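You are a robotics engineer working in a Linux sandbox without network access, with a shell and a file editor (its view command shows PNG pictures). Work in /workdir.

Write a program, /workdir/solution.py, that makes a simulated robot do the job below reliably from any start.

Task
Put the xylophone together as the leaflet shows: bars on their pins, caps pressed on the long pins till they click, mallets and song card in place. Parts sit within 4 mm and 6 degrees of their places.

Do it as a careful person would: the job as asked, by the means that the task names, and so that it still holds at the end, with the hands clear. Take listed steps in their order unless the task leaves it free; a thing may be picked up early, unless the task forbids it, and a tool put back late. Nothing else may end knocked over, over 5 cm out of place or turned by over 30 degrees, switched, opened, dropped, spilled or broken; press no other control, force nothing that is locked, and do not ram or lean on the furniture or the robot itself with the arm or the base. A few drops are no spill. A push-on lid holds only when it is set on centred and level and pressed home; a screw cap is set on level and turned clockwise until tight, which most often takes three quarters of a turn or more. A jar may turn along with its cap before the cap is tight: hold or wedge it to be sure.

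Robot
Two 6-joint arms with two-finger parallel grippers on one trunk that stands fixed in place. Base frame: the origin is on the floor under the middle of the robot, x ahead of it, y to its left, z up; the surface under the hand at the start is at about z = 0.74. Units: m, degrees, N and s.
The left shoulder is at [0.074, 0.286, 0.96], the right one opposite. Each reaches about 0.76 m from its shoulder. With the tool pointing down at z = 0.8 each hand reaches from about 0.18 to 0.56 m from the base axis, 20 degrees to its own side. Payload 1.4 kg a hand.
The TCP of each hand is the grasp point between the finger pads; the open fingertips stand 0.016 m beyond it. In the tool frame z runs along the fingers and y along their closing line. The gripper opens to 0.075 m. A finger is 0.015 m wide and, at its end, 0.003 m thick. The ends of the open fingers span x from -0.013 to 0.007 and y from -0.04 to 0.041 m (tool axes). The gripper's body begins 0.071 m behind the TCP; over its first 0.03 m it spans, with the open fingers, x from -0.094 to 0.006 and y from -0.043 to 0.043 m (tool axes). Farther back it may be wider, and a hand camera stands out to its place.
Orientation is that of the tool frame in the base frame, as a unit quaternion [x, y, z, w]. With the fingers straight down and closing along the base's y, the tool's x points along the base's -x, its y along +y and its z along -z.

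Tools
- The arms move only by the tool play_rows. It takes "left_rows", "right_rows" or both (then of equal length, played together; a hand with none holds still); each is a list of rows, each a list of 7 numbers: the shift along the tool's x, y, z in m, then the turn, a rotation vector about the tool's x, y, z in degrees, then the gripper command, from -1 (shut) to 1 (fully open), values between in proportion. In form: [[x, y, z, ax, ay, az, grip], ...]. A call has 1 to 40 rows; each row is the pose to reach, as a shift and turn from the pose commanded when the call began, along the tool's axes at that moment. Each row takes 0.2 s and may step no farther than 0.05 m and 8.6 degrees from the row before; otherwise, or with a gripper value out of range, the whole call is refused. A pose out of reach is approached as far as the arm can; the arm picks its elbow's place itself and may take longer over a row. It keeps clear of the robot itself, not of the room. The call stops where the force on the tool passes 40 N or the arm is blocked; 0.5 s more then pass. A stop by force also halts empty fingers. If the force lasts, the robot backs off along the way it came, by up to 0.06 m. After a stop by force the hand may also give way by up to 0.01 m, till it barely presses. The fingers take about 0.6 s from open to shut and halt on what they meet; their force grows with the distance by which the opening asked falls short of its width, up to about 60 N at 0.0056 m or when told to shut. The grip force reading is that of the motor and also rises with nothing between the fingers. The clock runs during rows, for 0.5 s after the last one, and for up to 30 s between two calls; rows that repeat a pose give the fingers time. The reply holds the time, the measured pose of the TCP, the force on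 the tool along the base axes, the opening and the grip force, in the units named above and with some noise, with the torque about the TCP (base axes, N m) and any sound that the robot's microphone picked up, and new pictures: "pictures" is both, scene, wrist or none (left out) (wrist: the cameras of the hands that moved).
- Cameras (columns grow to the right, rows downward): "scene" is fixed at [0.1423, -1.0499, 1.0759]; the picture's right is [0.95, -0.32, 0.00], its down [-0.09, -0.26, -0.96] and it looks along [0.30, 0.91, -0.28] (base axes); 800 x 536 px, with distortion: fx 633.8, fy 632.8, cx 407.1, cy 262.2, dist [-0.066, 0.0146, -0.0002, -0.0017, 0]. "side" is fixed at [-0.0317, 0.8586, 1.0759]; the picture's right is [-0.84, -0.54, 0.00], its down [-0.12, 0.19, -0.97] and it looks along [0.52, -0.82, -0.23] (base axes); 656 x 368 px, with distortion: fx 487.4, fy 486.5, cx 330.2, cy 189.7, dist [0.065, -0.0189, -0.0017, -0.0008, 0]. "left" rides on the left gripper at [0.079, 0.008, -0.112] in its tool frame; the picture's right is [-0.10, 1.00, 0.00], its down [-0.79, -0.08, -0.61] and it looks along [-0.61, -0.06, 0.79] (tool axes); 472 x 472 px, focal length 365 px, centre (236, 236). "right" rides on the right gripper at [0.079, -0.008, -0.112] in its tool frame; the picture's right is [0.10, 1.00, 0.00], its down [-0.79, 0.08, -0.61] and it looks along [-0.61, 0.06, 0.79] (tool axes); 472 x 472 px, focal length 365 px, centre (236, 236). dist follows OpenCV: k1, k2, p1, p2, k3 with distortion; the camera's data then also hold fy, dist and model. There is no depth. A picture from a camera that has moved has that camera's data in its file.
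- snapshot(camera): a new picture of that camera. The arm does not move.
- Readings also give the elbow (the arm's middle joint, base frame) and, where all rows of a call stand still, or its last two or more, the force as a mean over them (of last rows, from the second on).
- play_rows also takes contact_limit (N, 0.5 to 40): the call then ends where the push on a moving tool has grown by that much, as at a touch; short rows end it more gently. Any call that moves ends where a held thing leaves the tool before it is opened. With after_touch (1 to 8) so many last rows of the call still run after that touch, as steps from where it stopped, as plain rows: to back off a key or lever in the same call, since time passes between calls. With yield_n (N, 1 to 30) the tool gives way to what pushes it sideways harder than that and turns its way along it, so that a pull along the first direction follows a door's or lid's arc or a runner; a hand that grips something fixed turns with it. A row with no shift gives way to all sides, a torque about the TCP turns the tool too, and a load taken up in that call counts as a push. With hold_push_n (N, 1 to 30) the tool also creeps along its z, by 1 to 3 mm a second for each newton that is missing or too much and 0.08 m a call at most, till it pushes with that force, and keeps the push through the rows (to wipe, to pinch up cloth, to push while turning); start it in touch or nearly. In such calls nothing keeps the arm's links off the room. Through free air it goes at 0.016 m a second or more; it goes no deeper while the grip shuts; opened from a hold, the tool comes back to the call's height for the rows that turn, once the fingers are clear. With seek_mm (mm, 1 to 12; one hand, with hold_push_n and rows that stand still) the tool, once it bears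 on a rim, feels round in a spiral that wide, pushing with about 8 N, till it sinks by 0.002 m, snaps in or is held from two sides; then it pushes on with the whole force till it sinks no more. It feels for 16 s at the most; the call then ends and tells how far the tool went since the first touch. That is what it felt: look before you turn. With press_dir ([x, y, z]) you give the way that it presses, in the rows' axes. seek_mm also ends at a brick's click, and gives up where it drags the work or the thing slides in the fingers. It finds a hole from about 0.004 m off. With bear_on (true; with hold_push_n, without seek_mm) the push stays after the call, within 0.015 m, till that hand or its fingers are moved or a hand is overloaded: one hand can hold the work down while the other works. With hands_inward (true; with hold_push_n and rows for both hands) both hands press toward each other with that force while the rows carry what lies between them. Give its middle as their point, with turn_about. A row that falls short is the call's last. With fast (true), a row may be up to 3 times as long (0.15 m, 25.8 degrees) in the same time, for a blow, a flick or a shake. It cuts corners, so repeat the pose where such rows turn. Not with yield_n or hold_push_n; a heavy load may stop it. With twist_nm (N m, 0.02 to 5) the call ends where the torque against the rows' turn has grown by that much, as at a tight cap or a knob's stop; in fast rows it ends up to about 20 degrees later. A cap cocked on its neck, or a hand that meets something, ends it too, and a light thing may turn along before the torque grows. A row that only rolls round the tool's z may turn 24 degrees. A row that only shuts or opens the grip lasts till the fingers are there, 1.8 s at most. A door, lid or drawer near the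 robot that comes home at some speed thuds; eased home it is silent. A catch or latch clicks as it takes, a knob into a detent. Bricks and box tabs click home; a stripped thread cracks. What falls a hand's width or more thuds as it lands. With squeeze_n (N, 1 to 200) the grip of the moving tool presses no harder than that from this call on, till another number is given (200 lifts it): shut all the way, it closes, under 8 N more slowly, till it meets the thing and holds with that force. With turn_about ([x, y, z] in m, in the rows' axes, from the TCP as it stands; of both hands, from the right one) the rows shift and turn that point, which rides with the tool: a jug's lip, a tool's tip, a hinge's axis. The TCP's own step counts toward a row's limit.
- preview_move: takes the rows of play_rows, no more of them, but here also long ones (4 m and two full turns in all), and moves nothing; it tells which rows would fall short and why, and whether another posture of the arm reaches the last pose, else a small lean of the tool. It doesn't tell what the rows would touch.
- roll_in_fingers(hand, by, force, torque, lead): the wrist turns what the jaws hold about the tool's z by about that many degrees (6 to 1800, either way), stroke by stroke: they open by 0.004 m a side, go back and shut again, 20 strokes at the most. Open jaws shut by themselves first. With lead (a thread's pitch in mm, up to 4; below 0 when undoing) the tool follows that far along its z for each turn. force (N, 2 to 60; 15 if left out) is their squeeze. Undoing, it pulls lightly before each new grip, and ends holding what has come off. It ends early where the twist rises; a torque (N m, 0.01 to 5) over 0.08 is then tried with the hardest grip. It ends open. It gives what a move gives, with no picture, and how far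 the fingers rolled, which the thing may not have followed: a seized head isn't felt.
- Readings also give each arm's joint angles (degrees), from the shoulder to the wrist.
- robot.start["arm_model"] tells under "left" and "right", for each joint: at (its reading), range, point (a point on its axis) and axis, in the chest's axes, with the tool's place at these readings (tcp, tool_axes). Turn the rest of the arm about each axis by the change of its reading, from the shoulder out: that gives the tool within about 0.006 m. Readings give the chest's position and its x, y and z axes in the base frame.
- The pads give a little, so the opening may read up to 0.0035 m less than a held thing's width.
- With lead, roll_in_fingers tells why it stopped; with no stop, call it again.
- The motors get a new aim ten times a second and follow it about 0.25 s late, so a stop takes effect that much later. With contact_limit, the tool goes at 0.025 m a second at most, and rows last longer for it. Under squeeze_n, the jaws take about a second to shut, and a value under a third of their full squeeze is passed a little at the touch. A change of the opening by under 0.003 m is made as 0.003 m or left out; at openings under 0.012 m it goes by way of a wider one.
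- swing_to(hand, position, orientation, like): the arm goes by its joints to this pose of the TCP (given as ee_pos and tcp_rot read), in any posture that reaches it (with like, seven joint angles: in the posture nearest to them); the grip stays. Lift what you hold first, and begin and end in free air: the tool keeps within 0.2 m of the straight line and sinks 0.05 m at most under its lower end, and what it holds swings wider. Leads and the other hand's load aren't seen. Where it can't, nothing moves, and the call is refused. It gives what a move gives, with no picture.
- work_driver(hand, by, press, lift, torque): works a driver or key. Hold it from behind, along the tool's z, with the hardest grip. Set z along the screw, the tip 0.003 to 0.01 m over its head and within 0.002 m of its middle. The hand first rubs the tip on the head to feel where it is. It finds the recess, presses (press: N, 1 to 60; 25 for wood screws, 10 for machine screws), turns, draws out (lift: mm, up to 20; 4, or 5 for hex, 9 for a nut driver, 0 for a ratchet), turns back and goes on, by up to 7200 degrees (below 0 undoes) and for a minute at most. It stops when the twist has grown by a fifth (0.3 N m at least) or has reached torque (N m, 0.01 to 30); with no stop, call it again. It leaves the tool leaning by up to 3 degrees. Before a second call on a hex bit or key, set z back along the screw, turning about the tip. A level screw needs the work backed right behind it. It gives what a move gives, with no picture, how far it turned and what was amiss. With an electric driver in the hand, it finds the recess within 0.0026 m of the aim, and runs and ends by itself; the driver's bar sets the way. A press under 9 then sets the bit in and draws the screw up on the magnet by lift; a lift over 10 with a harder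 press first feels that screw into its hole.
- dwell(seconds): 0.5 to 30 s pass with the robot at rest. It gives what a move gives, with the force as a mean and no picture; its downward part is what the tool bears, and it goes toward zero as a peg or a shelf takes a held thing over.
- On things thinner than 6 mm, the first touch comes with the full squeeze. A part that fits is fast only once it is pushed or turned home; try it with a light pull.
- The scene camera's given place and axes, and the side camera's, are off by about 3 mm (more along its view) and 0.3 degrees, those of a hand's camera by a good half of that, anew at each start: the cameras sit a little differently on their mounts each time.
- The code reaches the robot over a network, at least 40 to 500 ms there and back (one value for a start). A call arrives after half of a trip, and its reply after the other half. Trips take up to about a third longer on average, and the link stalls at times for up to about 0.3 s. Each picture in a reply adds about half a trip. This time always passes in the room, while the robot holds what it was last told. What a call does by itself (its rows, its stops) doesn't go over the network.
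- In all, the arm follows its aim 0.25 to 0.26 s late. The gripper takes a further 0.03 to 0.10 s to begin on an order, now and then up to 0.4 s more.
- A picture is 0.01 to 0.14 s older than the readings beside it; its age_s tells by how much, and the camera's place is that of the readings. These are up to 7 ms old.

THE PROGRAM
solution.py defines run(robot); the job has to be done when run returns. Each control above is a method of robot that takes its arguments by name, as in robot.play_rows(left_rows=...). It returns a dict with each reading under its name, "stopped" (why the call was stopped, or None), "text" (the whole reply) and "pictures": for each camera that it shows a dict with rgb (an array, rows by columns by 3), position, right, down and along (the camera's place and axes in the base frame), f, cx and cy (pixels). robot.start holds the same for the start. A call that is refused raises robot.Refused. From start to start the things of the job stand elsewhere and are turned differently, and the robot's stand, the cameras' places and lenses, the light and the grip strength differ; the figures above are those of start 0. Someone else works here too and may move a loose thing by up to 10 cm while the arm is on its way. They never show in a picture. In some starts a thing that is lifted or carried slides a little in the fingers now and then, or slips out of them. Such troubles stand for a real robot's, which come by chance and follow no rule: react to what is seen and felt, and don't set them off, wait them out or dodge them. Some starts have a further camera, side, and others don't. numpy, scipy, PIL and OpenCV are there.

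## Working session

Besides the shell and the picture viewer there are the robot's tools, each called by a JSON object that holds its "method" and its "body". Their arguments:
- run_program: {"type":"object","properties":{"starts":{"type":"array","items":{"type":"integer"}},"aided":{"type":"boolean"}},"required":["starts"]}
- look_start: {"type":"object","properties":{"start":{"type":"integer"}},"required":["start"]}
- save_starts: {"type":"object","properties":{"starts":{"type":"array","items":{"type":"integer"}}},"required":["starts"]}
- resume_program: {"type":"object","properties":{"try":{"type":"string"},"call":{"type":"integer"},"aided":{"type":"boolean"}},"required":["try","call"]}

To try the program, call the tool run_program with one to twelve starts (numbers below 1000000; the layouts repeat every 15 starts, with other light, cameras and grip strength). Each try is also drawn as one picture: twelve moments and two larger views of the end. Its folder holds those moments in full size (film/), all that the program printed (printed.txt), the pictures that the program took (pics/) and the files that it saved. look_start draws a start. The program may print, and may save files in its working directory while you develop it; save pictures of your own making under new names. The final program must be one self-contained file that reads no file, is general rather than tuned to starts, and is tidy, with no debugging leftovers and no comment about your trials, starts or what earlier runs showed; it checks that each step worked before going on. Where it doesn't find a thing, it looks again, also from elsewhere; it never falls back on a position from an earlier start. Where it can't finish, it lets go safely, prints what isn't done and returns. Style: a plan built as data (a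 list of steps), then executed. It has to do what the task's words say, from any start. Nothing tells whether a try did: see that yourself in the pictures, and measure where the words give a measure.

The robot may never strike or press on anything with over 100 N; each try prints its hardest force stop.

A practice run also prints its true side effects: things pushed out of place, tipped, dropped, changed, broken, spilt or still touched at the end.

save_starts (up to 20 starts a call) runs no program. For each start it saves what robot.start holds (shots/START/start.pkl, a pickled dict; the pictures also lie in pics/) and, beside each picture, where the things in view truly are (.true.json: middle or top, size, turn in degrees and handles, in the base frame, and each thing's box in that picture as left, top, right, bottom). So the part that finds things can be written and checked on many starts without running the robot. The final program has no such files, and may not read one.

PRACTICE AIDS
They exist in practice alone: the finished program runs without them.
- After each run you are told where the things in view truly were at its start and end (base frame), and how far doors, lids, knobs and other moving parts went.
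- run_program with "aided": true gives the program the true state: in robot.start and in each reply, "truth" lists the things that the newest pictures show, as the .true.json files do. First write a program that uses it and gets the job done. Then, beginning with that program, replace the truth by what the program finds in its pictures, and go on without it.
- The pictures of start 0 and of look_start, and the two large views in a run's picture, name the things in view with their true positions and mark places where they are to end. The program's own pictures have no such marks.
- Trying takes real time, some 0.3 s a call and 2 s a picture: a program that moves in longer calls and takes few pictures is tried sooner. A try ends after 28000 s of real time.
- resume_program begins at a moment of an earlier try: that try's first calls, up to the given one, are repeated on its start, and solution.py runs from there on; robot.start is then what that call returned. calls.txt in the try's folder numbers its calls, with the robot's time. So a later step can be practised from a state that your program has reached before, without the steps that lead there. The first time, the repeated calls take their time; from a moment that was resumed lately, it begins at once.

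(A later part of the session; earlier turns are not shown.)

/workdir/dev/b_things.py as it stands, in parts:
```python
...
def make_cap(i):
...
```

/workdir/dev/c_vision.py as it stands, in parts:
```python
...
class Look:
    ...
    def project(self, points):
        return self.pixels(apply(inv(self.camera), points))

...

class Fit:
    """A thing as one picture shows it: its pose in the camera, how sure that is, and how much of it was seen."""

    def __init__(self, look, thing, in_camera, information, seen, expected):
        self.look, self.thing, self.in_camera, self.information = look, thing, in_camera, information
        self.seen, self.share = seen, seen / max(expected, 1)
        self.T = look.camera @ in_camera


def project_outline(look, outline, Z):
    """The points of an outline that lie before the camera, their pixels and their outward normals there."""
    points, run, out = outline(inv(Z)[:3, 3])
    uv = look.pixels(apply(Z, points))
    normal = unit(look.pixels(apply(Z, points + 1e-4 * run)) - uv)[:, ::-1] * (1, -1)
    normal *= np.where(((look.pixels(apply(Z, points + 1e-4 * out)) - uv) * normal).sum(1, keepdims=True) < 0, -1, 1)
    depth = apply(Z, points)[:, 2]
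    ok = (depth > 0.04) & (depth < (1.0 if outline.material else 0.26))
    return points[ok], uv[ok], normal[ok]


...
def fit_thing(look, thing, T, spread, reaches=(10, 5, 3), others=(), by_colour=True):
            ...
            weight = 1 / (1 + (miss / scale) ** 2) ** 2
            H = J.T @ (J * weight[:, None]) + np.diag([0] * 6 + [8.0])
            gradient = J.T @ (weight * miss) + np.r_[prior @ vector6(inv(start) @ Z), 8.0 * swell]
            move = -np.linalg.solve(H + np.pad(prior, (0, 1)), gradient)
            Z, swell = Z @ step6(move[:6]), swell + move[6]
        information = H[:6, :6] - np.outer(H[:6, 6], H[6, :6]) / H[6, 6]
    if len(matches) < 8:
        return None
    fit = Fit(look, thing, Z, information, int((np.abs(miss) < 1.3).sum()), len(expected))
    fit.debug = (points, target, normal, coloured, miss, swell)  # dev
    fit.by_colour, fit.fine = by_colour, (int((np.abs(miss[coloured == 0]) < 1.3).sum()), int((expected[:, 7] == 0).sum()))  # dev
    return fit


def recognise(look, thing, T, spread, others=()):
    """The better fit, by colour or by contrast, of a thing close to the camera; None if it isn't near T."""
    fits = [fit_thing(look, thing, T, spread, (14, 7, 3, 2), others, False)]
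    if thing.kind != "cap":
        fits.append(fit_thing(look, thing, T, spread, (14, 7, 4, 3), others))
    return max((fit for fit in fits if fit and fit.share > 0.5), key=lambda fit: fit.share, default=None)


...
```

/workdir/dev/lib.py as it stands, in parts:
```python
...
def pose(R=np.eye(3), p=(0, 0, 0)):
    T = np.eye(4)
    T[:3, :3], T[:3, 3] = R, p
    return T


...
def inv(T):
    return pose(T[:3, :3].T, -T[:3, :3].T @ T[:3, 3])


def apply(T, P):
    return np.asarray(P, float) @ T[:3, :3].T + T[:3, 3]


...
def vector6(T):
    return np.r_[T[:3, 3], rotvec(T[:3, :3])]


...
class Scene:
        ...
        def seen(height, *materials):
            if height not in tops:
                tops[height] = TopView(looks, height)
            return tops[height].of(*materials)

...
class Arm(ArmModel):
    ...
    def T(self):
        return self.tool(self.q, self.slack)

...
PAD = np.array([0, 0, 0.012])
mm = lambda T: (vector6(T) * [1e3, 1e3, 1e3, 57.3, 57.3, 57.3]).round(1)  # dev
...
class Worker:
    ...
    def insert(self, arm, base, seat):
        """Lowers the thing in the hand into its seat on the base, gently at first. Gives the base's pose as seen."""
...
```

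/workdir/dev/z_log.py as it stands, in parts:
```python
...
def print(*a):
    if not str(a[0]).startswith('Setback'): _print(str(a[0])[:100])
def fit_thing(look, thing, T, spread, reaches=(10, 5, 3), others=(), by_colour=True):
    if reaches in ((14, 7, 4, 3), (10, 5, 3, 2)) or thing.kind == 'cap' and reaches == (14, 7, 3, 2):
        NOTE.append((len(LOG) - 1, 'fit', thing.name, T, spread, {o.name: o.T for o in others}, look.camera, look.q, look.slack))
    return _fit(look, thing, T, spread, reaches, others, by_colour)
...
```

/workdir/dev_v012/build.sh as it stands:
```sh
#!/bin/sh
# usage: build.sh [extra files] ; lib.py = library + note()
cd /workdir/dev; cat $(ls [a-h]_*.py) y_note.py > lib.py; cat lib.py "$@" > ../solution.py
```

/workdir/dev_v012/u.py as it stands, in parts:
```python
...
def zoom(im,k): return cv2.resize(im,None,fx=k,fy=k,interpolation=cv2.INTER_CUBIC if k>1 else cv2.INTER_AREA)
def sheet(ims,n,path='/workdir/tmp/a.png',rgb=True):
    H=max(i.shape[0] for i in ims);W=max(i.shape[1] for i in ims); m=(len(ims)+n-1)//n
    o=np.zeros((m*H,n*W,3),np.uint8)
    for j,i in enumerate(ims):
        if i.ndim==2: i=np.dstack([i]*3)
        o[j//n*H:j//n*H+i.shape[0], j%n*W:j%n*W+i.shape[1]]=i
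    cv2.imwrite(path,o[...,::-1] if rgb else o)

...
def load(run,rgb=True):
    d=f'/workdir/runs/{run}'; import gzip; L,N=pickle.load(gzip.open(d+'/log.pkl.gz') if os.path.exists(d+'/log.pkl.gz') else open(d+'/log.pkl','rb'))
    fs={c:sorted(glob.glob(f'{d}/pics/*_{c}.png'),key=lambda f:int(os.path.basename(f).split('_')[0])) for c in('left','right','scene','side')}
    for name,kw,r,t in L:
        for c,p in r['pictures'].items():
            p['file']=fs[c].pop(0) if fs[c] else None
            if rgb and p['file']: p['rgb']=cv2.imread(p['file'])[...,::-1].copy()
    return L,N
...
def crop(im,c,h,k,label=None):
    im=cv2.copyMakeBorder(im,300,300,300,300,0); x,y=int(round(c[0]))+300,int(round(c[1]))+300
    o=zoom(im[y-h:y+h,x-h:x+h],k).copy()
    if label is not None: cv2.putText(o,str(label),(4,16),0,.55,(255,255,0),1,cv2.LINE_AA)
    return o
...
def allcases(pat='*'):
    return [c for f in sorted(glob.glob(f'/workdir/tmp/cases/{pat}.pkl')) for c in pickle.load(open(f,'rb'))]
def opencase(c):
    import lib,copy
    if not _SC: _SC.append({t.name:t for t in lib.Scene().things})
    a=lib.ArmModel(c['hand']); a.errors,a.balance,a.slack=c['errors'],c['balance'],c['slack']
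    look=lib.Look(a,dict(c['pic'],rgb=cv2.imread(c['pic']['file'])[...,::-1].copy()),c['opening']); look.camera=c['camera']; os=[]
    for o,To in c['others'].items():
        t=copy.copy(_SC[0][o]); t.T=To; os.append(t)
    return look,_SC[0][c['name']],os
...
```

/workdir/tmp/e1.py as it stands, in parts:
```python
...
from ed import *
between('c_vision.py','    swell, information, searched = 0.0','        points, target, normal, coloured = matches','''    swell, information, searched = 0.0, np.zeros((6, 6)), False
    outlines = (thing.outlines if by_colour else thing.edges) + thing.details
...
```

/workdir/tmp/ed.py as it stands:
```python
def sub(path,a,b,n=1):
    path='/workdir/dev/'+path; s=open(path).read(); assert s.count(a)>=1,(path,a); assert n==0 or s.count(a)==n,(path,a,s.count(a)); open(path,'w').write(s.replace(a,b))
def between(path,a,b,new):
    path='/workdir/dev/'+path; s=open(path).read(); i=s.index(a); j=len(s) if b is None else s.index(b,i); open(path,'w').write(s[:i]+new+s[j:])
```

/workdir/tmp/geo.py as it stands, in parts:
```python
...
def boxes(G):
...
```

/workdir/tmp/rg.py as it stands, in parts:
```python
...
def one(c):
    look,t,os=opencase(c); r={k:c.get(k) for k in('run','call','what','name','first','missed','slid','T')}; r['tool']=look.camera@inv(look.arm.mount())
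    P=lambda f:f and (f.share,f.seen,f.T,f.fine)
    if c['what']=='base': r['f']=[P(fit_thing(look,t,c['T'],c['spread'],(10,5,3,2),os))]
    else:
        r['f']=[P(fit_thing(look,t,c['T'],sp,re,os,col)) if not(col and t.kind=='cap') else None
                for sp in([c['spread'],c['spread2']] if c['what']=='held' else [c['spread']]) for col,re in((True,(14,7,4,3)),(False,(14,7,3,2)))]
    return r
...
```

```bash
cd /workdir; cat > tmp/rg_c.py <<'EOF'
import sys; sys.path.insert(0,'/workdir/dev')
from u import *; import lib; from lib import *
R=pickle.load(open(f'/workdir/tmp/{sys.argv[1]}.pkl','rb'))
best=lambda fs:max((f for f in fs if f),key=lambda f:f[0],default=None)
P=pose(p=PAD); n=0
for r in R:
    if r['what']=='held':
        n=0 if r['first'] else n+1
        H=inv(r['tool'])@r['T']; o=lambda f:f and f"{f[0]:.2f} {mm(inv(P)@inv(r['tool'])@f[2]@inv(H)@P)}"
        a,b=best(r['f'][:2]),best(r['f'][2:]); sa,sb=(a or [0])[0],(b or [0])[0]; name=r['name']; run=r['run'][-2:]; call=r['call']
        if eval(sys.argv[2]): print(run,call,name,n,'M'*bool(r['missed']),o(a),o(b))
EOF
python tmp/rg_c.py rg1 "'bar' in name and (sb-sa>.07 or sa<.72 or run=='53' and 590<call<612)" | tr -s ' ' | head -50
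```

```text
49 367 pink bar 1 0.85 [-2.4 -0.5 -0.2 0.1 -0.2 0.2] 1.00 [-4.8 -0. 6.2 -0.1 12.3 0.2]
52 576 purple bar 3 0.71 [-0. 0.6 -1.3 0.1 0.1 0.2] 0.78 [ 0.1 0.7 -1.7 -0.1 0.4 0.2]
52 597 purple bar 7 M 0.69 [ 0. 0.6 -1.4 -0. 0.1 0.2] 0.74 [-3.9 0.5 1.6 -0. 2.2 0.2]
52 602 purple bar 8 M 0.71 [ 0. 0.6 -1.4 -0.1 0.1 0.2] 0.75 [-4.1 0.5 2. -0.3 1.7 0.2]
52 618 purple bar 11 M 0.69 [-0. 0.7 -1.4 -0.1 0. 0.1] 0.79 [-0. 0.7 -1.5 -0.3 0.1 0.2]
52 628 purple bar 13 M 0.72 [-3.8 0.6 1.2 -0.1 2.2 0.2] 0.72 [ 0.2 0.8 -2.1 -0.4 0.5 0.1]
52 631 purple bar 14 M 0.71 [-3.8 0.6 1.1 -0.1 2.2 0.2] 0.75 [ 0.1 0.7 -1.9 -0.4 0.6 0.1]
52 635 purple bar 15 M 0.72 [-3.8 0.6 1.1 -0.1 2.4 0.2] 0.76 [ 0.2 0.8 -2. -0.2 0.4 0.1]
52 648 purple bar 17 M 0.72 [-3.8 0.6 1.2 -0.2 1.9 0.2] 0.74 [-4.1 0.5 2. -0.1 1.4 0.2]
52 654 purple bar 19 M 0.71 [ 0. 0.7 -1.5 -0.1 -0.1 0.2] 0.77 [ 0.2 0.6 -1.8 -0.1 0.1 0.1]
53 591 pink bar 10 M 0.84 [-0.2 0.7 0. 0.1 -4.4 -0.1] 0.81 [-0.2 0.7 0. 0.2 -4.5 -0. ]
53 593 pink bar 11 M 0.84 [-0.2 0.6 -0.1 0. -4.4 0. ] 0.86 [-0.1 0.7 -0. 0.1 -4.5 -0. ]
53 596 pink bar 12 M 0.87 [-0.1 0.7 -0.2 -0.1 -4.3 0. ] 0.86 [-0.1 0.6 -0. 0.1 -4.5 0. ]
53 602 pink bar 13 M 0.82 [-0.2 0.6 -0.1 0. -4.3 0. ] 0.81 [-0.1 0.6 -0.1 0.1 -4.5 0. ]
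53 609 pink bar 14 M 0.51 [-1.3 0.6 -1. 0.3 -4.8 0.1] 0.82 [ -0.3 0.6 0.1 0. -12.3 0. ]
53 615 pink bar 15 M 0.58 [-1.5 0.5 -0.6 0.3 -5.6 0.2] 0.84 [ -0.3 0.6 0.1 0.2 -12.2 0. ]
53 621 pink bar 16 M 0.57 [-1.4 0.5 -0.8 0.2 -6. 0.2] 0.81 [ -0.3 0.6 0. -0. -12.2 0.1]
53 623 pink bar 17 M 0.57 [-1.4 0.5 -0.7 0.3 -5.8 0.2] 0.87 [ -0.2 0.6 -0.1 0.2 -12.2 0.1]
53 627 pink bar 18 M 0.51 [-1.3 0.6 -1.1 0.2 -5.5 0.1] 0.85 [ -0.3 0.6 0. 0.1 -12.3 0.1]
53 633 pink bar 19 M 0.55 [-1.4 0.5 -0.7 0.3 -6.1 0.2] 0.78 [ -0.3 0.6 0.1 0.2 -12.3 0.1]
53 641 pink bar 20 M 0.46 [-0.1 0.7 0. 0.2 -1.4 0.4] 0.83 [ -1.3 0.7 1.1 -0.3 -18.5 0.1]
53 645 pink bar 21 M 0.46 [-0.2 0.5 0.2 0.2 -1.7 0.6] 0.64 [ -1.7 0.7 1. 0.1 -16.3 0. ]
53 649 pink bar 22 M 0.49 [ 0.6 1. -1.9 -0.1 1. 0.2] 0.84 [ -1.4 0.7 1.2 -0.3 -18. 0.1]
53 651 pink bar 23 M 0.44 [-0.5 0.7 0.9 0.1 -2. 0.3] 0.83 [ -1.2 0.8 1. -0.3 -18.5 -0. ]
55 184 red bar 0 0.23 [ 0.9 0.7 0.2 -0.4 1.1 -0.3] 0.43 [ 6.7 -0.6 0.5 0.4 6.5 0.7]
55 187 red bar 1 0.46 [ 6. 0.2 2.4 0. 6.6 -0. ] 0.46 [ 8.9 0.3 -2. -0.6 6.6 0.3]
55 210 red bar 0 0.89 [-0.1 -1. -0.9 -0.1 0.4 0.1] 0.97 [ 0.5 -1. -1.4 -0.3 0.4 0.1]
55 296 yellow bar 0 0.78 [-1.3 -0.1 -0.2 -0.1 -0.2 -0. ] 0.88 [-2.4 -0. 6.3 0.1 12.6 -0.2]
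55 541 pink bar 5 0.77 [ 2.5 0.1 -0.9 -0. 0.4 -0.6] 0.86 [ 2.6 0.1 -1.1 -0.1 0.5 -0.6]
56 377 purple bar 0 0.90 [-1.7 0.4 1.4 0.1 -0.2 -0.2] 0.99 [-2. 0.4 2.1 0.2 -0.3 -0.3]
```

```bash
cd /workdir; python tmp/rg_c.py rg1 "'purple' in name and run=='52' and n<8" | tr -s ' '; python tmp/rg_c.py rg1 "'cap' in name and (sa<.57)" | tr -s ' ' | head -30;  python tmp/rg_c.py rg1 "'card' in name and n<3" | tr -s ' ' | head -45
```

```text
52 564 purple bar 0 0.95 [-0.5 0.7 -0.7 0.1 -0.2 -0. ] 0.94 [-0.4 0.7 -0.7 0.3 -0.2 0. ]
52 567 purple bar 1 0.97 [-0.3 0.7 -1. 0.1 0. 0.1] 0.92 [-0.3 0.6 -1.1 0.3 0.1 0.1]
52 569 purple bar 2 0.92 [-0.5 0.6 -0.8 0.1 0.2 0.2] 0.91 [-0.4 0.7 -1. 0.1 0.2 0.1]
52 576 purple bar 3 0.71 [-0. 0.6 -1.3 0.1 0.1 0.2] 0.78 [ 0.1 0.7 -1.7 -0.1 0.4 0.2]
52 579 purple bar 4 0.92 [-0.5 0.6 -0.8 0.1 0.1 0. ] 0.93 [-0.4 0.7 -1.1 0.2 0.2 -0. ]
52 582 purple bar 5 0.75 [-3.2 0.5 1. -0. 1.6 0.2] 0.76 [ 0. 0.6 -1.5 0. 0.3 0.2]
52 590 purple bar 6 M 0.72 [-0.4 0.7 -0.9 0. -0.1 0.2] 0.75 [-0.2 0.7 -1.3 -0.1 0.2 0.2]
52 597 purple bar 7 M 0.69 [ 0. 0.6 -1.4 -0. 0.1 0.2] 0.74 [-3.9 0.5 1.6 -0. 2.2 0.2]
50 632 cap 5 4 0.56 [-0.4 -1.5 0.7 0.1 1.4 -0.1] 0.67 [-0.7 -1.3 1.2 -0.3 2.6 0.1]
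51 802 cap 2 1 0.57 [ 1.6 0.3 0.6 0.1 0.4 -0.1] 0.85 [-10.3 0.6 -7.2 -0. 1.1 -0. ]
51 923 cap 4 1 0.42 [ 0.5 0.6 -0.1 0. -0.4 -0. ] 0.59 [ 0.2 1.2 -0.1 0.1 -7.5 -0.1]
52 96 cap 2 0 0.48 [-1.2 -1.2 0.9 0. -0. -0. ] 0.59 [-2.6 -1.2 2.9 -0. 3.8 0. ]
52 747 cap 7 2 0.55 [-0.9 -0.2 1.1 -0.1 0.3 0. ] 0.70 [-1.7 -0.3 2.3 0. 4.7 0. ]
52 753 cap 7 4 0.52 [-0.7 -0.2 0.7 -0. 0.4 -0. ] 0.72 [-1.6 -0.2 2.3 0.2 4.4 -0. ]
52 755 cap 7 5 0.54 [-0.7 -0.2 0.8 -0. 0.4 -0. ] 0.70 [-1.9 -0.2 2.7 0. 5.1 0. ]
52 815 cap 2 0 0.56 [-0.9 -1.7 -0. -0.1 0.7 0. ] 0.60 [-1.2 -1.7 0.4 -0.2 1.1 0. ]
52 1004 cap 6 1 0.53 [-2.8 0.1 0.2 -0. 1.3 0. ] 0.66 [-3.9 0.1 2.6 -0.1 5.1 0.1]
54 110 cap 1 0 0.56 [-0.2 1.3 1.2 0.1 0.6 -0. ] 0.60 [-1.2 1.2 2.8 0.2 3. -0. ]
55 638 cap 8 0 0.57 [-0.5 -0.9 0.3 -0.1 0.6 0. ] 0.61 [-1.1 -0.9 1.4 -0.3 1.5 0. ]
55 806 cap 6 0 0.56 [-1. 3.2 0.4 0.3 0.1 -0.1] 0.59 [-1.4 3.2 1.2 0.9 -0.3 -0.1]
55 843 cap 4 0 0.40 [ 1.8 1.4 0.5 -0.1 -0.6 0.2] 0.52 [-6.6 3.9 -8.8 -0.3 3.3 0.3]
56 714 cap 2 2 0.50 [-3.7 -0.9 -1.5 -0. 0.4 0. ] 0.75 [-0.2 -0.2 -6.5 -0.6 2.5 0.3]
45 903 song card 0 0.92 [-0.7 -0.5 0.3 0.3 -1.3 -0.4] 0.92 [-2. -0.5 0.1 0.4 -2.6 -0.5]
45 906 song card 1 0.89 [ 0.4 -0.4 0. 0.4 -0.2 -0.1] 0.80 [ 1.6 -0.2 -1.1 0.5 1. -0.2]
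45 908 song card 2 0.94 [ 0.9 -0.4 0. 0.3 0.2 -0.1] 0.89 [ 1.5 -0.4 0.6 0.4 1.7 -0.1]
45 944 song card 0 0.81 [ 1.8 3.6 0.5 -1.3 -0.7 0.4] 0.96 [ 2.4 3.4 -0.8 -1.5 -0.9 0.5]
45 947 song card 1 0.70 [-2.3 -0.7 -0.4 0.5 -1.3 -0.1] 0.69 [-0.8 -1.2 -0.1 -0. 2.6 -0.3]
45 949 song card 2 0.85 [ 2.1 3.1 0.5 -1.3 -0.1 1.1] 0.87 [ 2.3 3. 0.1 -1.4 -0.2 1.3]
46 741 song card 0 0.79 [-0.7 -0.1 0. 0.6 -0.1 -0.1] 0.79 [-0.4 -0.1 0.4 0.7 -1. -0.1]
46 744 song card 1 0.91 [-0.9 -0.1 -0.1 -0. -0.3 -0.1] 0.89 [-0.9 0. -0.3 0. -0.3 -0.2]
46 746 song card 2 0.83 [-1.2 -0. -0.2 -0.2 -0.2 -0.3] 0.83 [-1.7 0. -1.3 -0.2 1.6 -0.2]
47 797 song card 0 0.86 [-1. -0.7 -0.2 0.3 -0.3 0.2] 0.90 [-4.6 -0.8 -3.6 -0. -1.6 0.2]
47 800 song card 1 0.88 [-1.1 -0.4 -0.1 0.2 -0.3 -0.1] 0.89 [-0.8 -0.3 -0.4 0.2 -1. -0.2]
47 802 song card 2 0.96 [-1.3 -0.5 -0.3 0.1 -0.2 -0.1] 0.89 [-1.4 -0.5 -1.6 0.1 0.8 -0. ]
50 745 song card 0 0.80 [-0.4 -1.2 -0.1 0.5 -0.1 0.1] 0.84 [-3.3 -0.9 -1.3 0.5 -4.1 -0.8]
50 748 song card 1 0.86 [-0.6 -1. -0.1 0.2 -0.2 -0.2] 0.80 [-0.4 -0.9 -0.9 0.3 -0.3 -0.3]
50 750 song card 2 0.75 [-0.6 -0.8 -0.2 -0.4 -0.2 -0.4] 0.73 [-0.7 -0.7 -1.4 -0.3 0.7 -0.4]
52 1153 song card 0 0.80 [-3.6 0.4 -0.5 -0.6 -1.4 -0.6] 0.90 [-2.6 0.4 -0.7 -0.4 -3.1 -0.3]
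52 1156 song card 1 0.85 [-1.1 -1.6 -0. 0.6 -0.7 3.4] 0.63 [-0.4 0.5 0.9 -0.5 -2.4 -0.2]
52 1158 song card 2 0.87 [-1.2 0.5 -0.2 -0.4 -0.5 -0. ] 0.75 [-1.5 0.7 -0.3 -1. 0.2 -0.5]
52 1198 song card 0 0.59 [-0.4 -1.9 -0.1 0.7 -0.2 0.4] 0.81 [-1.4 -0.6 0.1 2. -7.1 0.9]
52 1201 song card 1 0.84 [-0. 3.3 0.1 -1.7 0.1 -1.1] 0.79 [ 0.6 3. 0.6 -2.2 -1.1 -1.2]
52 1203 song card 2 0.87 [-0. 2.9 -0.2 -0.5 0. 0.7] 0.67 [ 4.2 2.6 1.7 -0.9 7.6 -0.2]
53 1100 song card 0 0.86 [-3.3 0.3 -0.5 -0.3 -1.2 0.1] 0.89 [-3.3 0.5 -1.9 -0.2 -0.4 -0.2]
53 1104 song card 1 0.88 [ 1.1 0.9 0.2 0.1 0.7 -0.6] 0.82 [-0.5 0.7 -0.1 -0.2 4.3 -0.3]
53 1106 song card 2 0.79 [ 0.7 0.8 0.1 -0. 0.5 -0.4] 0.83 [-0.7 0.6 -0.4 -0.2 3.8 -0.2]
54 965 song card 0 0.77 [-3.3 2.4 -0.2 -0.5 -0.2 0.8] 0.83 [-7.3 1.6 -2. -0.8 7.6 2.1]
54 968 song card 1 0.83 [-0.9 2.6 0.1 -0.2 -0.1 0.4] 0.81 [-1.6 2.5 2.1 -0.2 2.8 0.6]
54 970 song card 2 0.82 [-0.9 2.7 0.1 -0.2 0.2 0.5] 0.85 [-1.7 2.4 1.7 -0.2 4.9 0.8]
54 1003 song card 0 0.70 [-1.2 0.2 -0.2 -0.1 -0.5 0.1] 0.64 [-1. 0.8 -0. 0.4 -0.9 -0.1]
54 1006 song card 1 0.50 [ 2.5 0.5 0.3 0.1 0.9 -0.3] 0.53 [ 5.8 0.5 3.1 0.2 11. 0. ]
54 1008 song card 2 0.57 [ 3.2 -1. 0.4 0. 1. -0.1] 0.61 [ 0.8 -0. 0.7 1. 4.3 -1.1]
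54 1110 song card 0 0.52 [-0.3 0.8 0.1 0.5 -0.1 0.8] 0.57 [-1.7 0.7 -1. 0.1 25.5 1.3]
54 1113 song card 1 0.79 [-0.9 -4. -0.1 1.1 -0.3 -0.9] 0.52 [ 9.8 -2.2 6.7 3.5 35.8 2. ]
54 1115 song card 2 0.36 [ 0.3 1.1 -0. -0.5 0.1 -0. ] 0.55 [-0.4 1.6 0.1 0.2 2. 0.5]
56 905 song card 0 0.95 [ 0.6 -1. 0.1 -0.1 -0.7 0. ] 0.92 [ 0.7 -0.9 -0.8 -0.1 -1. 0. ]
56 908 song card 1 0.83 [ 1.3 -1.1 -0. -0.1 0. 0.2] 0.84 [ 2.1 -1. -0.9 -0. 0.4 0.2]
56 910 song card 2 0.84 [ 2.1 -1.1 -0.3 -0.3 0.6 0.4] 0.77 [ -1.2 1.2 15. 1.9 -26. -1.1]
```

```bash
cd /workdir; cat > tmp/v1.py <<'EOF'
import sys; sys.path.insert(0,'/workdir/dev')
from u import *; import lib; from lib import *
R={(r['run'][-2:],r['call'],r['what']):r for r in pickle.load(open('/workdir/tmp/rg1.pkl','rb'))}
best=lambda fs:max((f for f in fs if f),key=lambda f:f[0],default=None)
ims=[]
for a in sys.argv[3:]:
    run,call=a.split(':'); c=[c for c in allcases('*'+run) if c['call']==int(call) and c['what']!='base'][0]
    look,t,os=opencase(c); r=R[(run,int(call),c['what'])]; k=int(sys.argv[1]); o=zoom(np.clip(look.rgb,0,255).astype(np.uint8),k)
    for f,col in((best(r['f'][:2]),(0,255,0)),(best(r['f'][2:]),(255,0,255))):
        for ol in t.edges if f else ():
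            for p in project_outline(look,ol,inv(look.camera)@f[2])[1]: cv2.circle(o,tuple(np.round(((p+.5)*k-.5)*16).astype(int).tolist()),14,col,-1,cv2.LINE_AA,4)
    ims.append(crop(o,(look.project(apply(r['T'],t.boxes[-1].T[:3,3])[None])[0]+.5)*k,int(sys.argv[2]),1,a))
sheet(ims,3)
EOF
python tmp/v1.py 3 190 51:799 51:802 56:714 52:753 55:843 50:632 2>&1 | tail -3; grep -n -E "^(79[0-9]|80[0-9]) " runs/012_start51/notes.txt | cut -c1-170; grep -E "^(70[5-9]|71[0-9]|72[0-9]) " runs/012_start56/notes.txt | cut -c1-170
```

```text
    run,call=a.split(':'); c=[c for c in allcases('*'+run) if c['call']==int(call) and c['what']!='base'][0]
                             ~~~~~~~~~~~~~~~~~~~~~~~~~~~~~~~~~~~~~~~~~~~~~~~~~~~~~~~~~~~~~~~~~~~~~~~~~~~~^^^
IndexError: list index out of range
367:790 GRASP cap 2 right [ 0.3294 -0.408   0.74  ] tilt 30 cost 2.3 to [0.4707 0.1167 0.7887]
368:792 sight cap 2 45/0.54c(45/83) [-0.3 -0.2  0.8 -0.   0.  -0. ]
369:797 shut 0.014 [-1.8  0.4  0.5  0.1 -0.1  0.1]
370:798 held cap 2 56/0.69c(56/81) [ 1.9  0.3 -0.4  0.1 -0.5 -0.1] 69/0.86c(69/80) [-9.   0.5 -8.2  0.3  4.1 -0.1]
371:798 SLID cap 2
372:802 held cap 2 66/0.81c(66/81) [-0.8  0.1  0.5 -0.1 -1.7  0. ] 65/0.80c(65/81) [-1.9  0.1  1.8 -0.1 -2.8 -0. ]
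373:802 base 31/0.79(88/117) [ 0.3 -0.5  0.7  0.2  0.2  0.1]
374:804 held cap 2 58/0.72c(58/80) [-0.6  0.   0.4 -0.1 -1.4  0. ] 53/0.65c(53/81) [-0.9 -0.2 -0.6  0.1 -6.1 -0.2]
375:804 base 36/0.82(51/76) [ 0.8  0.3 -0.3  0.1  0.1  0.1]
376:804 line 1.65 0.39 1.05
377:809 poise 5 0.67 0.36 [ 0.08  1.1   0.   -0.09  0.   -0.33]
708 shut 0.0135 [-3.9 -0.4 -2.1 -0.1 -0.4  0.1]
709 held cap 2 46/0.57c(46/80) [-3.6 -0.8 -1.8 -0.   0.5 -0. ] 57/0.72c(57/79) [-0.3 -0.2 -6.6 -0.4  1.9  0.2]
709 SLID cap 2
712 held cap 2 54/0.68c(54/80) [ 0.2  0.  -0.3 -0.1 -0.2  0.1] 55/0.69c(55/80) [ 0.2  0.  -0.4 -0.3 -0.3  0.2]
712 base 42/0.88(45/69) [-2.5  0.8 -0.5 -0.1  0.1 -0.1]
714 held cap 2 59/0.74c(59/80) [ 0.4  0.  -0.3 -0.1  0.4  0.1] 55/0.69c(55/80) [ 0.8  0.1 -0.9 -0.3  0.7  0.2]
714 base 31/0.91(51/80) [-0.1  0.2  0.2 -0.   0.1  0.1]
714 line 2.69 0.2 1.04
718 poise 4 0.59 0.1 [ 0.06  1.03  0.    0.07  0.   -0.04]
719 held cap 2 57/0.71c(57/80) [ 0.4  0.1 -0.4 -0.1  0.2  0.2] 53/0.66c(53/80) [ 0.7  0.1 -0.8 -0.3  0.3  0.2]
719 base 33/0.89(50/77) [ 0.3 -0.3  0.4 -0.   0.1 -0. ]
719 line 0.86 0.11 1.02
720 lowered [-0.8 -0.1  7.7  0.1  1.   0.1]
721 TRY cap 2 (0, 0) 1.5 [-2.8 -0.2  2.8  0.2  1.   0.3]
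722 TRY cap 2 (0, 0) 3 [-2.8 -0.5  0.9  0.2  1.   0.3]
723 press 8  [-3.6  0.1  0.3  0.1  1.1  0.3]
724 press 13  [-3.9 -0.5 -0.3  0.2  1.2  0.3]
725 press 18 snap [-5.5 -0.6 -2.  -0.   1.5  0.4]
728 saved press a cap on the purple bar's long pin 1530
728 GRASP cap 6 right [ 0.7006 -0.1015  0.7402] tilt 45 cost 3.0 to [ 0.39 -0.1   0.74]
```

```bash
cd /workdir; python tmp/v1.py 3 190 51:798 51:802 56:709 56:714 52:753 55:843 2>&1 | tail -3
```

```text
(no output)
```

View /workdir/tmp/a.png

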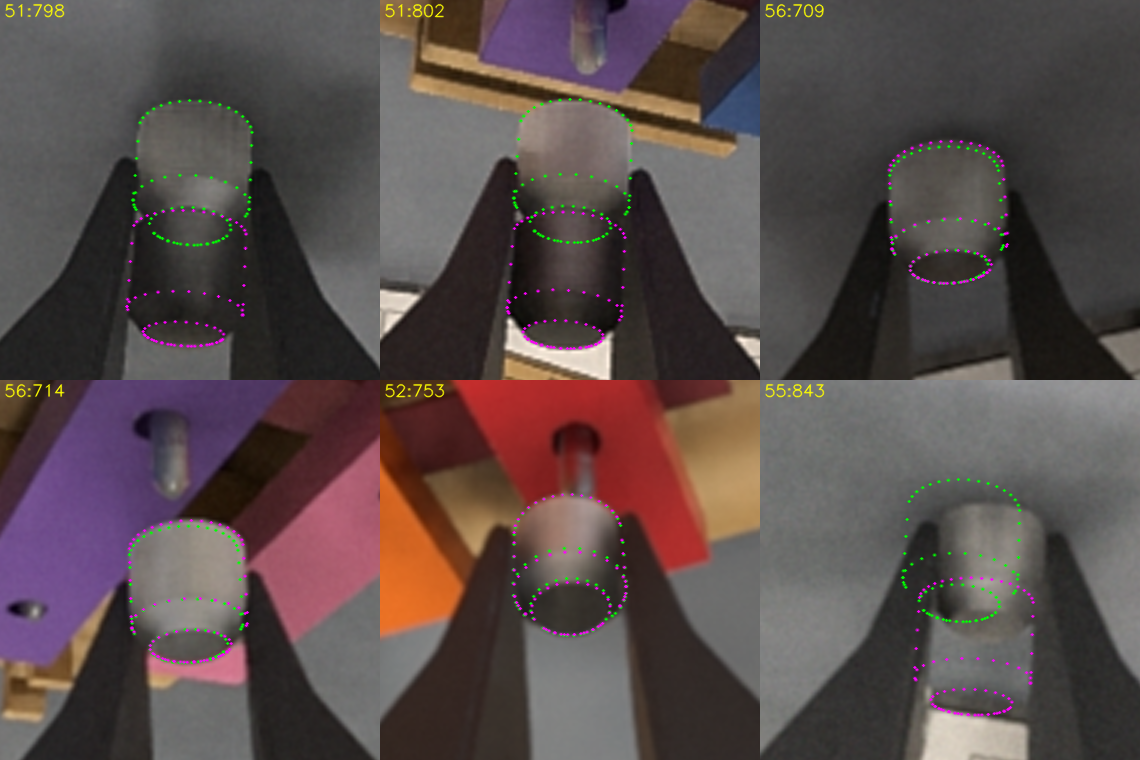

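```bash
cd /workdir; grep -E "GRASP cap|PUT cap|SLID|SETBACK|found cap|missing|LET GO|EVENT" runs/012_start51/notes.txt | cut -c1-150 | head -50
```

```text
85 missing []
85 GRASP cap 3 left [0.3735 0.2523 0.7397] tilt 10 cost 0.0 to [0.365 0.475 0.74 ]
100 PUT cap 3 [-3.2  1.  -0.3  0.4  0.8 -0.2]
373 GRASP cap 8 left [0.3348 0.6411 0.7398] tilt 10 cost 0.2 to [0.5014 0.3548 0.789 ]
405 GRASP cap 3 left [0.362  0.4734 0.74  ] tilt 10 cost 0.3 to [0.4945 0.3159 0.789 ]
440 GRASP cap 7 left [0.2867 0.4445 0.7398] tilt 10 cost 0.3 to [0.4902 0.2757 0.789 ]
451 SLID cap 7
474 GRASP cap 5 left [0.2803 0.3517 0.7401] tilt 10 cost 0.3 to [0.4854 0.2356 0.789 ]
485 SLID cap 5
505 GRASP cap 1 left [ 0.5044 -0.0094  0.74  ] tilt 20 cost 0.5 to [0.4804 0.1962 0.789 ]
513 SLID cap 1
534 GRASP cap 6 left [ 0.514  -0.0829  0.7404] tilt 30 cost 1.4 to [0.4748 0.1546 0.789 ]
574 GRASP cap 4 right [ 0.5509 -0.3849  0.74  ] tilt 30 cost 1.7 to [0.4699 0.1162 0.789 ]
588 SETBACK press a cap on the purple bar's long pin the frame is not where it was
605 PUT cap 4 [-5.3 -3.4 -1.5 -0.8  1.3  0. ]
608 GRASP cap 2 right [ 0.4477 -0.2185  0.74  ] tilt 30 cost 2.1 to [0.4706 0.1167 0.7888]
620 SETBACK press a cap on the purple bar's long pin the frame is not where it was
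637 PUT cap 2 [-6.8 -0.8 -1.7  0.   1.6 -0.2]
640 GRASP cap 2 right [ 0.3582 -0.374   0.74  ] tilt 30 cost 2.2 to [0.4707 0.1164 0.7889]
652 SETBACK press a cap on the purple bar's long pin the frame is not where it was
787 PUT cap 2 [15.9  4.5 12.1  1.1 -3.7 -0.3]
790 GRASP cap 2 right [ 0.3294 -0.408   0.74  ] tilt 30 cost 2.3 to [0.4707 0.1167 0.7887]
798 SLID cap 2
810 SLID cap 2
810 SETBACK press a cap on the purple bar's long pin the cap 2 has slid too far in the fingers
816 PUT cap 2 [ 6.1  1.5 18.5 -0.  -1.4  0.1]
819 GRASP cap 2 left [0.5945 0.0794 0.74  ] tilt 30 cost 1.6 to [0.4707 0.1167 0.7887]
909 GRASP cap 4 left [0.6793 0.078  0.7403] tilt 45 cost 4.2 to [ 0.39  -0.025  0.74 ]
925 PUT cap 4 [-5.   1.1 -0.7  0.1  1.2 -0. ]
928 GRASP cap 4 left [ 0.3872 -0.0207  0.74  ] tilt 10 cost 0.2 to [0.4658 0.0771 0.789 ]
930 SETBACK press a cap on the pink bar's long pin the cap 4 is not where it was
939 found cap 4 [ 0.3863 -0.0197  0.7402] 0 [69]
939 GRASP cap 4 left [ 0.3863 -0.0197  0.7402] tilt 10 cost 0.3 to [0.4658 0.0771 0.789 ]
942 SETBACK press a cap on the pink bar's long pin the cap 4 is not where it was
950 found cap 4 [ 0.3862 -0.0194  0.7403] 0 [68]
950 GRASP cap 4 left [ 0.3862 -0.0194  0.7403] tilt 20 cost 0.4 to [0.4658 0.0771 0.789 ]
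953 SETBACK press a cap on the pink bar's long pin the cap 4 is not where it was
1011 GRASP cap 4 left [ 0.3872 -0.0196  0.7401] tilt 20 cost 0.5 to [0.4657 0.0768 0.7887]
1013 SETBACK press a cap on the pink bar's long pin the cap 4 is not where it was
1021 found cap 4 [ 0.3864 -0.0198  0.7402] 0 [69]
1021 GRASP cap 4 left [ 0.3864 -0.0198  0.7402] tilt 20 cost 0.6 to [0.4657 0.0768 0.7887]
1024 SETBACK press a cap on the pink bar's long pin the cap 4 is not where it was
1032 found cap 4 [0.3297 0.0103 0.74  ] 0 [66]
1032 GRASP cap 4 left [0.3297 0.0103 0.74  ] tilt 10 cost 0.7 to [0.4657 0.0768 0.7887]
1035 SETBACK press a cap on the pink bar's long pin the cap 4 is not where it was
1093 GRASP cap 4 left [0.33   0.0099 0.7399] tilt 10 cost 0.8 to [0.4658 0.0769 0.7886]
1095 SETBACK press a cap on the pink bar's long pin the cap 4 is not where it was
1102 found cap 4 [0.3308 0.0097 0.74  ] 0 [72]
1102 GRASP cap 4 left [0.3308 0.0097 0.74  ] tilt 10 cost 0.8 to [0.4658 0.0769 0.7886]
1104 SETBACK press a cap on the pink bar's long pin the cap 4 is not where it was
```

```bash
cd /workdir; cat > tmp/e2.py <<'EOF'
import sys; sys.path.insert(0,'/workdir/tmp')
from ed import *
between('c_vision.py','class Fit:','def project_outline','''class Fit:
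    """A thing as one picture shows it: its pose in the camera, how sure that is, and how much of it was seen.

    surprise tells how far it lies from where it was looked for, in variances.
    """

    def __init__(self, look, thing, in_camera, information, seen, expected, surprise):
        self.look, self.thing, self.in_camera, self.information = look, thing, in_camera, information
        self.seen, self.share, self.surprise = seen, seen / expected, surprise
        self.T = look.camera @ in_camera


''')
sub('c_vision.py','''    fit = Fit(look, thing, Z, information, int((np.abs(miss) < 1.3).sum()), len(expected))
''','''    moved = vector6(inv(start) @ Z)
    fit = Fit(look, thing, Z, information, int((np.abs(miss) < 1.3).sum()), len(expected), moved @ prior @ moved)
''')
sub('c_vision.py','''key=lambda fit: fit.share, default=None)''','''default=None,
               key=lambda fit: fit.share - min(0.015 * fit.surprise, 0.15))''')
EOF
python tmp/e2.py; cd dev; ./build.sh z_log.py; cd ..
sed -i 's/(f.share,f.seen,f.T,f.fine)/(f.share,f.seen,f.T,f.surprise)/' tmp/rg.py
sed -i 's/key=lambda f:f\[0\],default=None/key=lambda f:f[0]-min(.015*f[3],.15),default=None/' tmp/rg_[abc].py tmp/v1.py
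python tmp/rg.py rg1; python tmp/rg_c.py rg1 "sa<.7 and sb>max(sa,.5)+.12 and not('pink' in name and run=='53') or 'purple' in name and run=='52' and n in(5,13,14,15,17)" | tr -s ' ' | head -60
```

```text
2974 86.9994113445282
45 873 mallet 2 6 M 0.48 [ 0.5 -0.9 0. -0. 1.1 0.6] 0.79 [-1.2 -0.9 -1.3 -0. 3.6 0.1]
45 875 mallet 2 7 M 0.60 [ 0.4 -0.9 0. -0. 1.2 0.5] 0.72 [-0.4 -0.6 -0.1 -0. 5.8 -0.3]
46 465 cap 8 4 0.62 [-0.5 0.5 1. -0. 1.4 0. ] 0.78 [-1.2 0.4 2.3 -0.2 4.1 0.1]
46 468 cap 8 5 0.65 [-0.6 0.5 1.1 -0. 1.1 0. ] 0.80 [-1.2 0.4 2.3 -0.4 3.9 0.1]
47 657 cap 6 5 0.67 [-0.4 -0.9 1.4 0. 0.6 -0. ] 0.80 [-1.1 -0.9 2.6 0.3 1.2 -0.1]
49 685 mallet 1 2 0.67 [ 0. -0.7 0.1 -0. -0. -0.1] 0.85 [-1.5 -0.9 1.4 0. 1.5 0.1]
49 696 mallet 1 3 0.52 [-0.1 -0.9 -0.3 0. 0.2 0.2] 0.75 [-0.9 -0.9 0.1 0. 2. 0.2]
49 769 mallet 2 6 M 0.52 [-0.1 1.2 -0.2 0. 0.3 -0. ] 0.80 [-1.3 1.3 -0.4 -0. -0.6 -0.1]
49 775 mallet 2 8 M 0.48 [-0.1 1.1 -0.2 0. 0.3 0. ] 0.62 [-0.1 1.1 -0.4 0. 0.5 0.1]
49 798 mallet 2 13 M 0.52 [ 0. 1.2 0.1 0. 0.1 -0. ] 0.77 [-1.3 1.1 -0.8 0. -1.4 0. ]
49 803 mallet 2 14 M 0.58 [-0. 1.1 0. 0. 0. 0.1] 0.77 [-1.4 1.2 -0.6 0. -1.5 -0. ]
49 807 mallet 2 15 M 0.65 [ 0.1 1.2 0.2 -0. -0. -0. ] 0.77 [-1.5 1.2 -0.6 0. -1.5 -0.1]
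49 816 mallet 2 16 M 0.58 [-0. 1.2 -0. 0. -0. 0. ] 0.73 [-1.1 1.2 -0.8 0. -1.7 -0.1]
50 577 cap 2 0 0.64 [-0.6 -1.1 -0.6 -0. 0.5 0. ] 0.76 [-1.5 -1.3 1.3 -0.3 3. 0.2]
51 485 cap 5 1 0.60 [-0.9 -0. 1.1 0.1 1.2 -0. ] 0.79 [-1.4 -0.1 2.2 -0.1 2.9 0. ]
51 798 cap 2 0 0.69 [ 1.9 0.3 -0.4 0.1 -0.5 -0.1] 0.86 [-9. 0.5 -8.2 0.3 4.1 -0.1]
51 802 cap 2 1 0.57 [ 1.6 0.3 0.6 0.1 0.4 -0.1] 0.85 [-10.3 0.6 -7.2 -0. 1.1 -0. ]
51 814 cap 2 4 0.68 [ 1.1 0.3 1.1 0.1 -0.4 -0.1] 0.90 [-10.2 0.5 -7.4 0.1 0.9 -0.1]
52 582 purple bar 5 0.74 [-0.1 0.6 -1.1 -0.1 0.1 0.2] 0.76 [ 0. 0.6 -1.5 0. 0.3 0.2]
52 628 purple bar 13 M 0.67 [ 0.1 0.7 -1.6 -0. 0.2 0.1] 0.72 [ 0.2 0.8 -2.1 -0.4 0.5 0.1]
52 631 purple bar 14 M 0.66 [-0.3 0.7 -1.1 -0.1 -0.1 0.2] 0.75 [ 0.1 0.7 -1.9 -0.4 0.6 0.1]
52 635 purple bar 15 M 0.68 [ 0.1 0.7 -1.7 0. 0.2 0.1] 0.76 [ 0.2 0.8 -2. -0.2 0.4 0.1]
52 648 purple bar 17 M 0.68 [ 0.1 0.6 -1.7 -0. -0. 0.2] 0.74 [-4.1 0.5 2. -0.1 1.4 0.2]
52 747 cap 7 2 0.55 [-0.9 -0.2 1.1 -0.1 0.3 0. ] 0.70 [-1.7 -0.3 2.3 0. 4.7 0. ]
52 750 cap 7 3 0.59 [-0.7 -0.2 0.7 0. 0.5 -0. ] 0.73 [-1.6 -0.2 2.3 -0.1 4.7 -0. ]
52 753 cap 7 4 0.52 [-0.7 -0.2 0.7 -0. 0.4 -0. ] 0.72 [-1.6 -0.2 2.3 0.2 4.4 -0. ]
52 755 cap 7 5 0.54 [-0.7 -0.2 0.8 -0. 0.4 -0. ] 0.70 [-1.9 -0.2 2.7 0. 5.1 0. ]
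52 764 cap 7 7 M 0.60 [-0.8 -0.2 1.1 -0.1 0.4 0. ] 0.73 [-2.2 -0.2 3.1 -0.3 4.9 0.1]
52 793 cap 4 1 0.65 [-0.7 0.5 0.7 -0.1 1.1 0. ] 0.79 [-1.1 0.5 1.3 -0.1 4. 0. ]
52 820 cap 2 2 0.65 [-1.1 -1.8 1. 0.2 1.2 -0. ] 0.78 [-1.9 -1.9 2.1 0.3 4.3 -0. ]
52 823 cap 2 3 0.65 [-1.1 -1.8 1. 0.1 0.8 -0. ] 0.77 [-2. -1.8 2.2 0.1 4.5 0. ]
52 854 cap 1 3 0.57 [-0.8 -1. 0.4 0.1 1. -0. ] 0.70 [-1.1 -1.1 1. 0.2 3.5 -0. ]
52 881 cap 8 1 0.66 [ 1.4 2.3 0.1 -0.1 1.2 0.1] 0.78 [ 1.1 2.3 0.5 -0.2 3.1 0.1]
52 1004 cap 6 1 0.53 [-2.8 0.1 0.2 -0. 1.3 0. ] 0.66 [-3.9 0.1 2.6 -0.1 5.1 0.1]
52 1019 cap 6 1 0.58 [-0.9 0. 0.8 0.1 1.4 -0.1] 0.70 [-1.6 0.1 1.9 0.4 2.1 -0.2]
52 1031 cap 6 4 0.58 [-1. 0.2 1. 0.1 1.4 -0.1] 0.74 [-2.2 -0. 2.8 0.5 2.1 -0.2]
52 1198 song card 0 0.59 [-0.4 -1.9 -0.1 0.7 -0.2 0.4] 0.81 [-1.4 -0.6 0.1 2. -7.1 0.9]
54 694 cap 2 0 0.62 [-0. 1.8 0.8 -0. 1. 0. ] 0.76 [-1.2 1.7 2.9 0.1 2.8 0. ]
54 778 cap 3 0 0.66 [-0.2 2.5 -0.1 0. -0.5 0.1] 0.79 [-0.6 2.1 3. -0.1 9.8 0.2]
55 593 cap 2 2 0.62 [-0.3 0.9 1. 0. 1.4 0. ] 0.74 [-1. 0.8 2.2 0.3 5. -0. ]
55 641 cap 8 1 0.59 [-0.1 -0.8 0.3 -0. 0.6 0. ] 0.74 [-1.1 -0.9 1.9 -0.6 5.3 0.1]
56 709 cap 2 0 0.57 [-3.6 -0.8 -1.8 -0. 0.5 -0. ] 0.72 [-0.3 -0.2 -6.6 -0.4 1.9 0.2]
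56 714 cap 2 2 0.50 [-3.7 -0.9 -1.5 -0. 0.4 0. ] 0.75 [-0.2 -0.2 -6.5 -0.6 2.5 0.3]
56 793 mallet 2 1 0.48 [ 0.9 -0.2 -0.1 0. -0.5 0.2] 0.64 [ 0.8 -0.2 3.7 0.2 -2.9 0.4]
```

```bash
cd /workdir; cat > tmp/cp.py <<'EOF'
import os; os.environ['OMP_NUM_THREADS']=os.environ['OPENBLAS_NUM_THREADS']='1'
import sys,time; sys.path.insert(0,'/workdir/dev')
from u import *; import lib; from lib import *
C=[c for c in allcases() if 'cap' in c['name'] and not c.get('slid') and c['what'] in('held','sight') and c['run'][-2:] not in('51','55')]
C=C[::5]; O=[opencase(c) for c in C]; H=np.array([c['what']=='held' for c in C])
def ev(p):
    lib.CAP_RADIUS,lib.CAP_CROWN,lib.CAP_SHOULDER,lib.CAP_HEIGHT=np.array(p)/1e3; t=lib.make_cap(0); sh=[];d=[]
    for c,(look,_,os_) in zip(C,O):
        f=fit_thing(look,t,c['T'],c['spread'],(3,2),os_,False); sh.append(f.share if f else 0); d.append(mm(inv(c['T'])@f.T)[2] if f else 0)
    sh=np.array(sh); print(p,sh[H].mean().round(3),sh[~H].mean().round(3),np.mean(np.array(d)[H]).round(2),np.mean(np.array(d)[~H]).round(2),flush=True)
print(len(C),H.sum())
for p in eval(sys.argv[1]): ev(p)
EOF
python tmp/cp.py "[(7.5,5.2,10.8,14),(7.3,5.2,10.8,14),(7.1,5.2,10.8,14),(7.5,4.8,10.8,14),(7.5,5.6,10.8,14),(7.5,5.2,10.2,14),(7.5,5.2,11.4,14),(7.5,5.2,10.8,13.5),(7.5,5.2,10.3,13.5),(7.5,5.2,10.8,14.5)]"
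```

```text
88 67
(7.5, 5.2, 10.8, 14) 0.761 0.741 -0.54 0.68
(7.3, 5.2, 10.8, 14) 0.776 0.691 -0.16 1.09
(7.1, 5.2, 10.8, 14) 0.763 0.569 0.22 0.8
(7.5, 4.8, 10.8, 14) 0.745 0.732 0.19 0.99
(7.5, 5.6, 10.8, 14) 0.67 0.722 -1.07 0.2
(7.5, 5.2, 10.2, 14) 0.75 0.713 -0.62 0.67
(7.5, 5.2, 11.4, 14) 0.73 0.726 -0.6 0.2
(7.5, 5.2, 10.8, 13.5) 0.724 0.736 0.3 0.96
(7.5, 5.2, 10.3, 13.5) 0.74 0.724 0.21 1.13
(7.5, 5.2, 10.8, 14.5) 0.764 0.735 -1.37 0.14
```

```bash
cd /workdir; for k in "mallet" "song card"; do grep -h -B3 -E "TRY $k.* 3 \[" runs/012_*/notes.txt | grep -E "lowered|TRY" | sed -E 's/^[0-9]+ //; s/TRY (mallet [12]|song card) //; s/\[ */[/' | awk '{printf "%s ", $0} /\) 3 \[/{print ""}' | sed -E 's/\[([^ ]+) +([^ ]+) +([^ ]+)[^]]*\]/[\1 \2 \3]/g; s/\([^)]*\)//g' | tr -s ' ' | head -32; echo; done
```

```text
lowered [2.5 -2.1 5.6] 1.5 [1.7 -0.5 1.5] 3 [1.7 -0.9 0.8] 
lowered [0.4 -1.3 7.5] 1.5 [1.2 -0.9 4.7] 3 [1.2 -0.8 4.2] 
lowered [0.8 0.1 7.1] 1.5 [0.4 -0.5 4.1] 3 [0.5 -0.6 4.] 
lowered [-2.2 -0.2 4.6] 1.5 [-2.5 -0.1 1.9] 3 [-2.4 0.5 -0.] 
lowered [2.3 -0.8 5.1] 1.5 [1.3 0.2 0.6] 3 [1. 0.1 -0.1] 
lowered [-1.1 -0.7 5.5] 1.5 [-0.7 -1.5 5.] 3 [-0.9 -0.8 3.2] 
lowered [-0.2 0.1 8.6] 1.5 [0.6 0.9 2.1] 3 [0.5 0.9 1.1] 
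lowered [2.2 1.1 7.3] 1.5 [2.8 0.8 4.2] 3 [2.7 0.5 3.6] 
lowered [0.1 -1. 9.4] 1.5 [-0.3 -0.9 4.6] 3 [-0.4 -0.9 3.] 
lowered [3.6 0.2 6.8] 1.5 [-1.7 -0.5 0.6] 3 [-1.5 -0.4 -0.2] 
lowered [-1.4 -0.2 5.1] 1.5 [-6.1 -0.4 3.4] 3 [-6.2 -0.1 0.2] 
lowered [2.6 -1.3 6.5] 1.5 [1.3 -0.6 1.9] 3 [1.7 -0.8 0.4] 
lowered [-2.3 1.1 1.4] 1.5 [-2.1 1.1 1.9] 3 [-1.4 0.7 -1.2] 
lowered [3.3 -0.9 4.3] 1.5 [1.6 0.1 1.8] 3 [1.6 0.1 0.8] 
lowered [-3.2 -0.1 0.1] 1.5 [-4.2 -0.1 1.4] 3 [-4.2 0.7 -1.3] 
lowered [0.7 -0.9 7.4] 1.5 [0.7 -0.7 5.9] 3 [0.5 -1.2 3.8] 
lowered [-0.4 -1.5 11.8] 1.5 [0.2 -1.4 5.6] 3 [0.1 -0.6 4.7] 
lowered [2.2 -1.9 4.7] 1.5 [1.6 -0.1 2.1] 3 [1.1 -0.5 0.9] 
lowered [0.7 1.8 6.6] 1.5 [0.2 0.7 3.] 3 [0.2 1.1 0.2] 
lowered [0.9 -1.6 6.1] 1.5 [-3.8 1.1 2.6] 3 [-2.3 0.4 -0.2] 
lowered [-0.3 -1.4 4.] 1.5 [-1.2 -1.8 5.8] 3 [-1.6 -1.8 3.7] 
lowered [-0.7 -0.3 8.3] 1.5 [-0.8 -0.2 4.6] 3 [-0.4 -0.1 3.3] 

lowered [-2. -1.4 5.7] 1.5 [-1.3 -1.5 -0.6] 3 [-1.7 -1.5 -1.7] 
lowered [-0.5 -0.5 8.9] 1.5 [-1.5 0.5 -0.4] 3 [-1.4 0.3 -0.9] 
lowered [-0.7 -0.6 8.4] 1.5 [-1.6 0.5 3.3] 3 [-1.2 -0.7 0.2] 
lowered [-0.6 -0.5 9.9] 1.5 [-1.3 -0.1 3.5] 3 [-1.6 -0. 0.2] 
lowered [-1.3 -0.8 3.1] 1.5 [-1.9 -0.4 0.1] 3 [-1.9 -0.3 -0.7] 
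lowered [-0.5 0.2 8.3] 1.5 [-0.6 0.8 4.3] 3 [-0.6 0.8 1.9] 
lowered [-2.7 0.6 6.] 1.5 [-2.8 -0.2 7.2] 3 [-2. -0.1 5.4] 
lowered [-1.8 0.4 2.8] 1.5 [-0.8 -0.3 1.7] 3 [-1. -0.3 -0.] 
lowered [-0.9 -1. 6.5] 1.5 [-2.2 -0.3 1.] 3 [-2.1 -0.7 0.1] 
lowered [-1.9 -1.4 9.9] 1.5 [-2.5 -0.9 9.1] 3 [-1.7 -1.6 8.9] 
lowered [0.9 -0.3 8.9] 1.5 [-1.4 -0.2 6.1] 3 [-1.1 -0.6 -1.] 
lowered [-2.6 -3.9 1.9] 1.5 [-3.6 -3. 2.2] 3 [-2.7 -3.1 0.3] 
lowered [-1.5 1. 9.4] 1.5 [-3.5 1.3 3.9] 3 [-4. 1.8 -1.1] 
```

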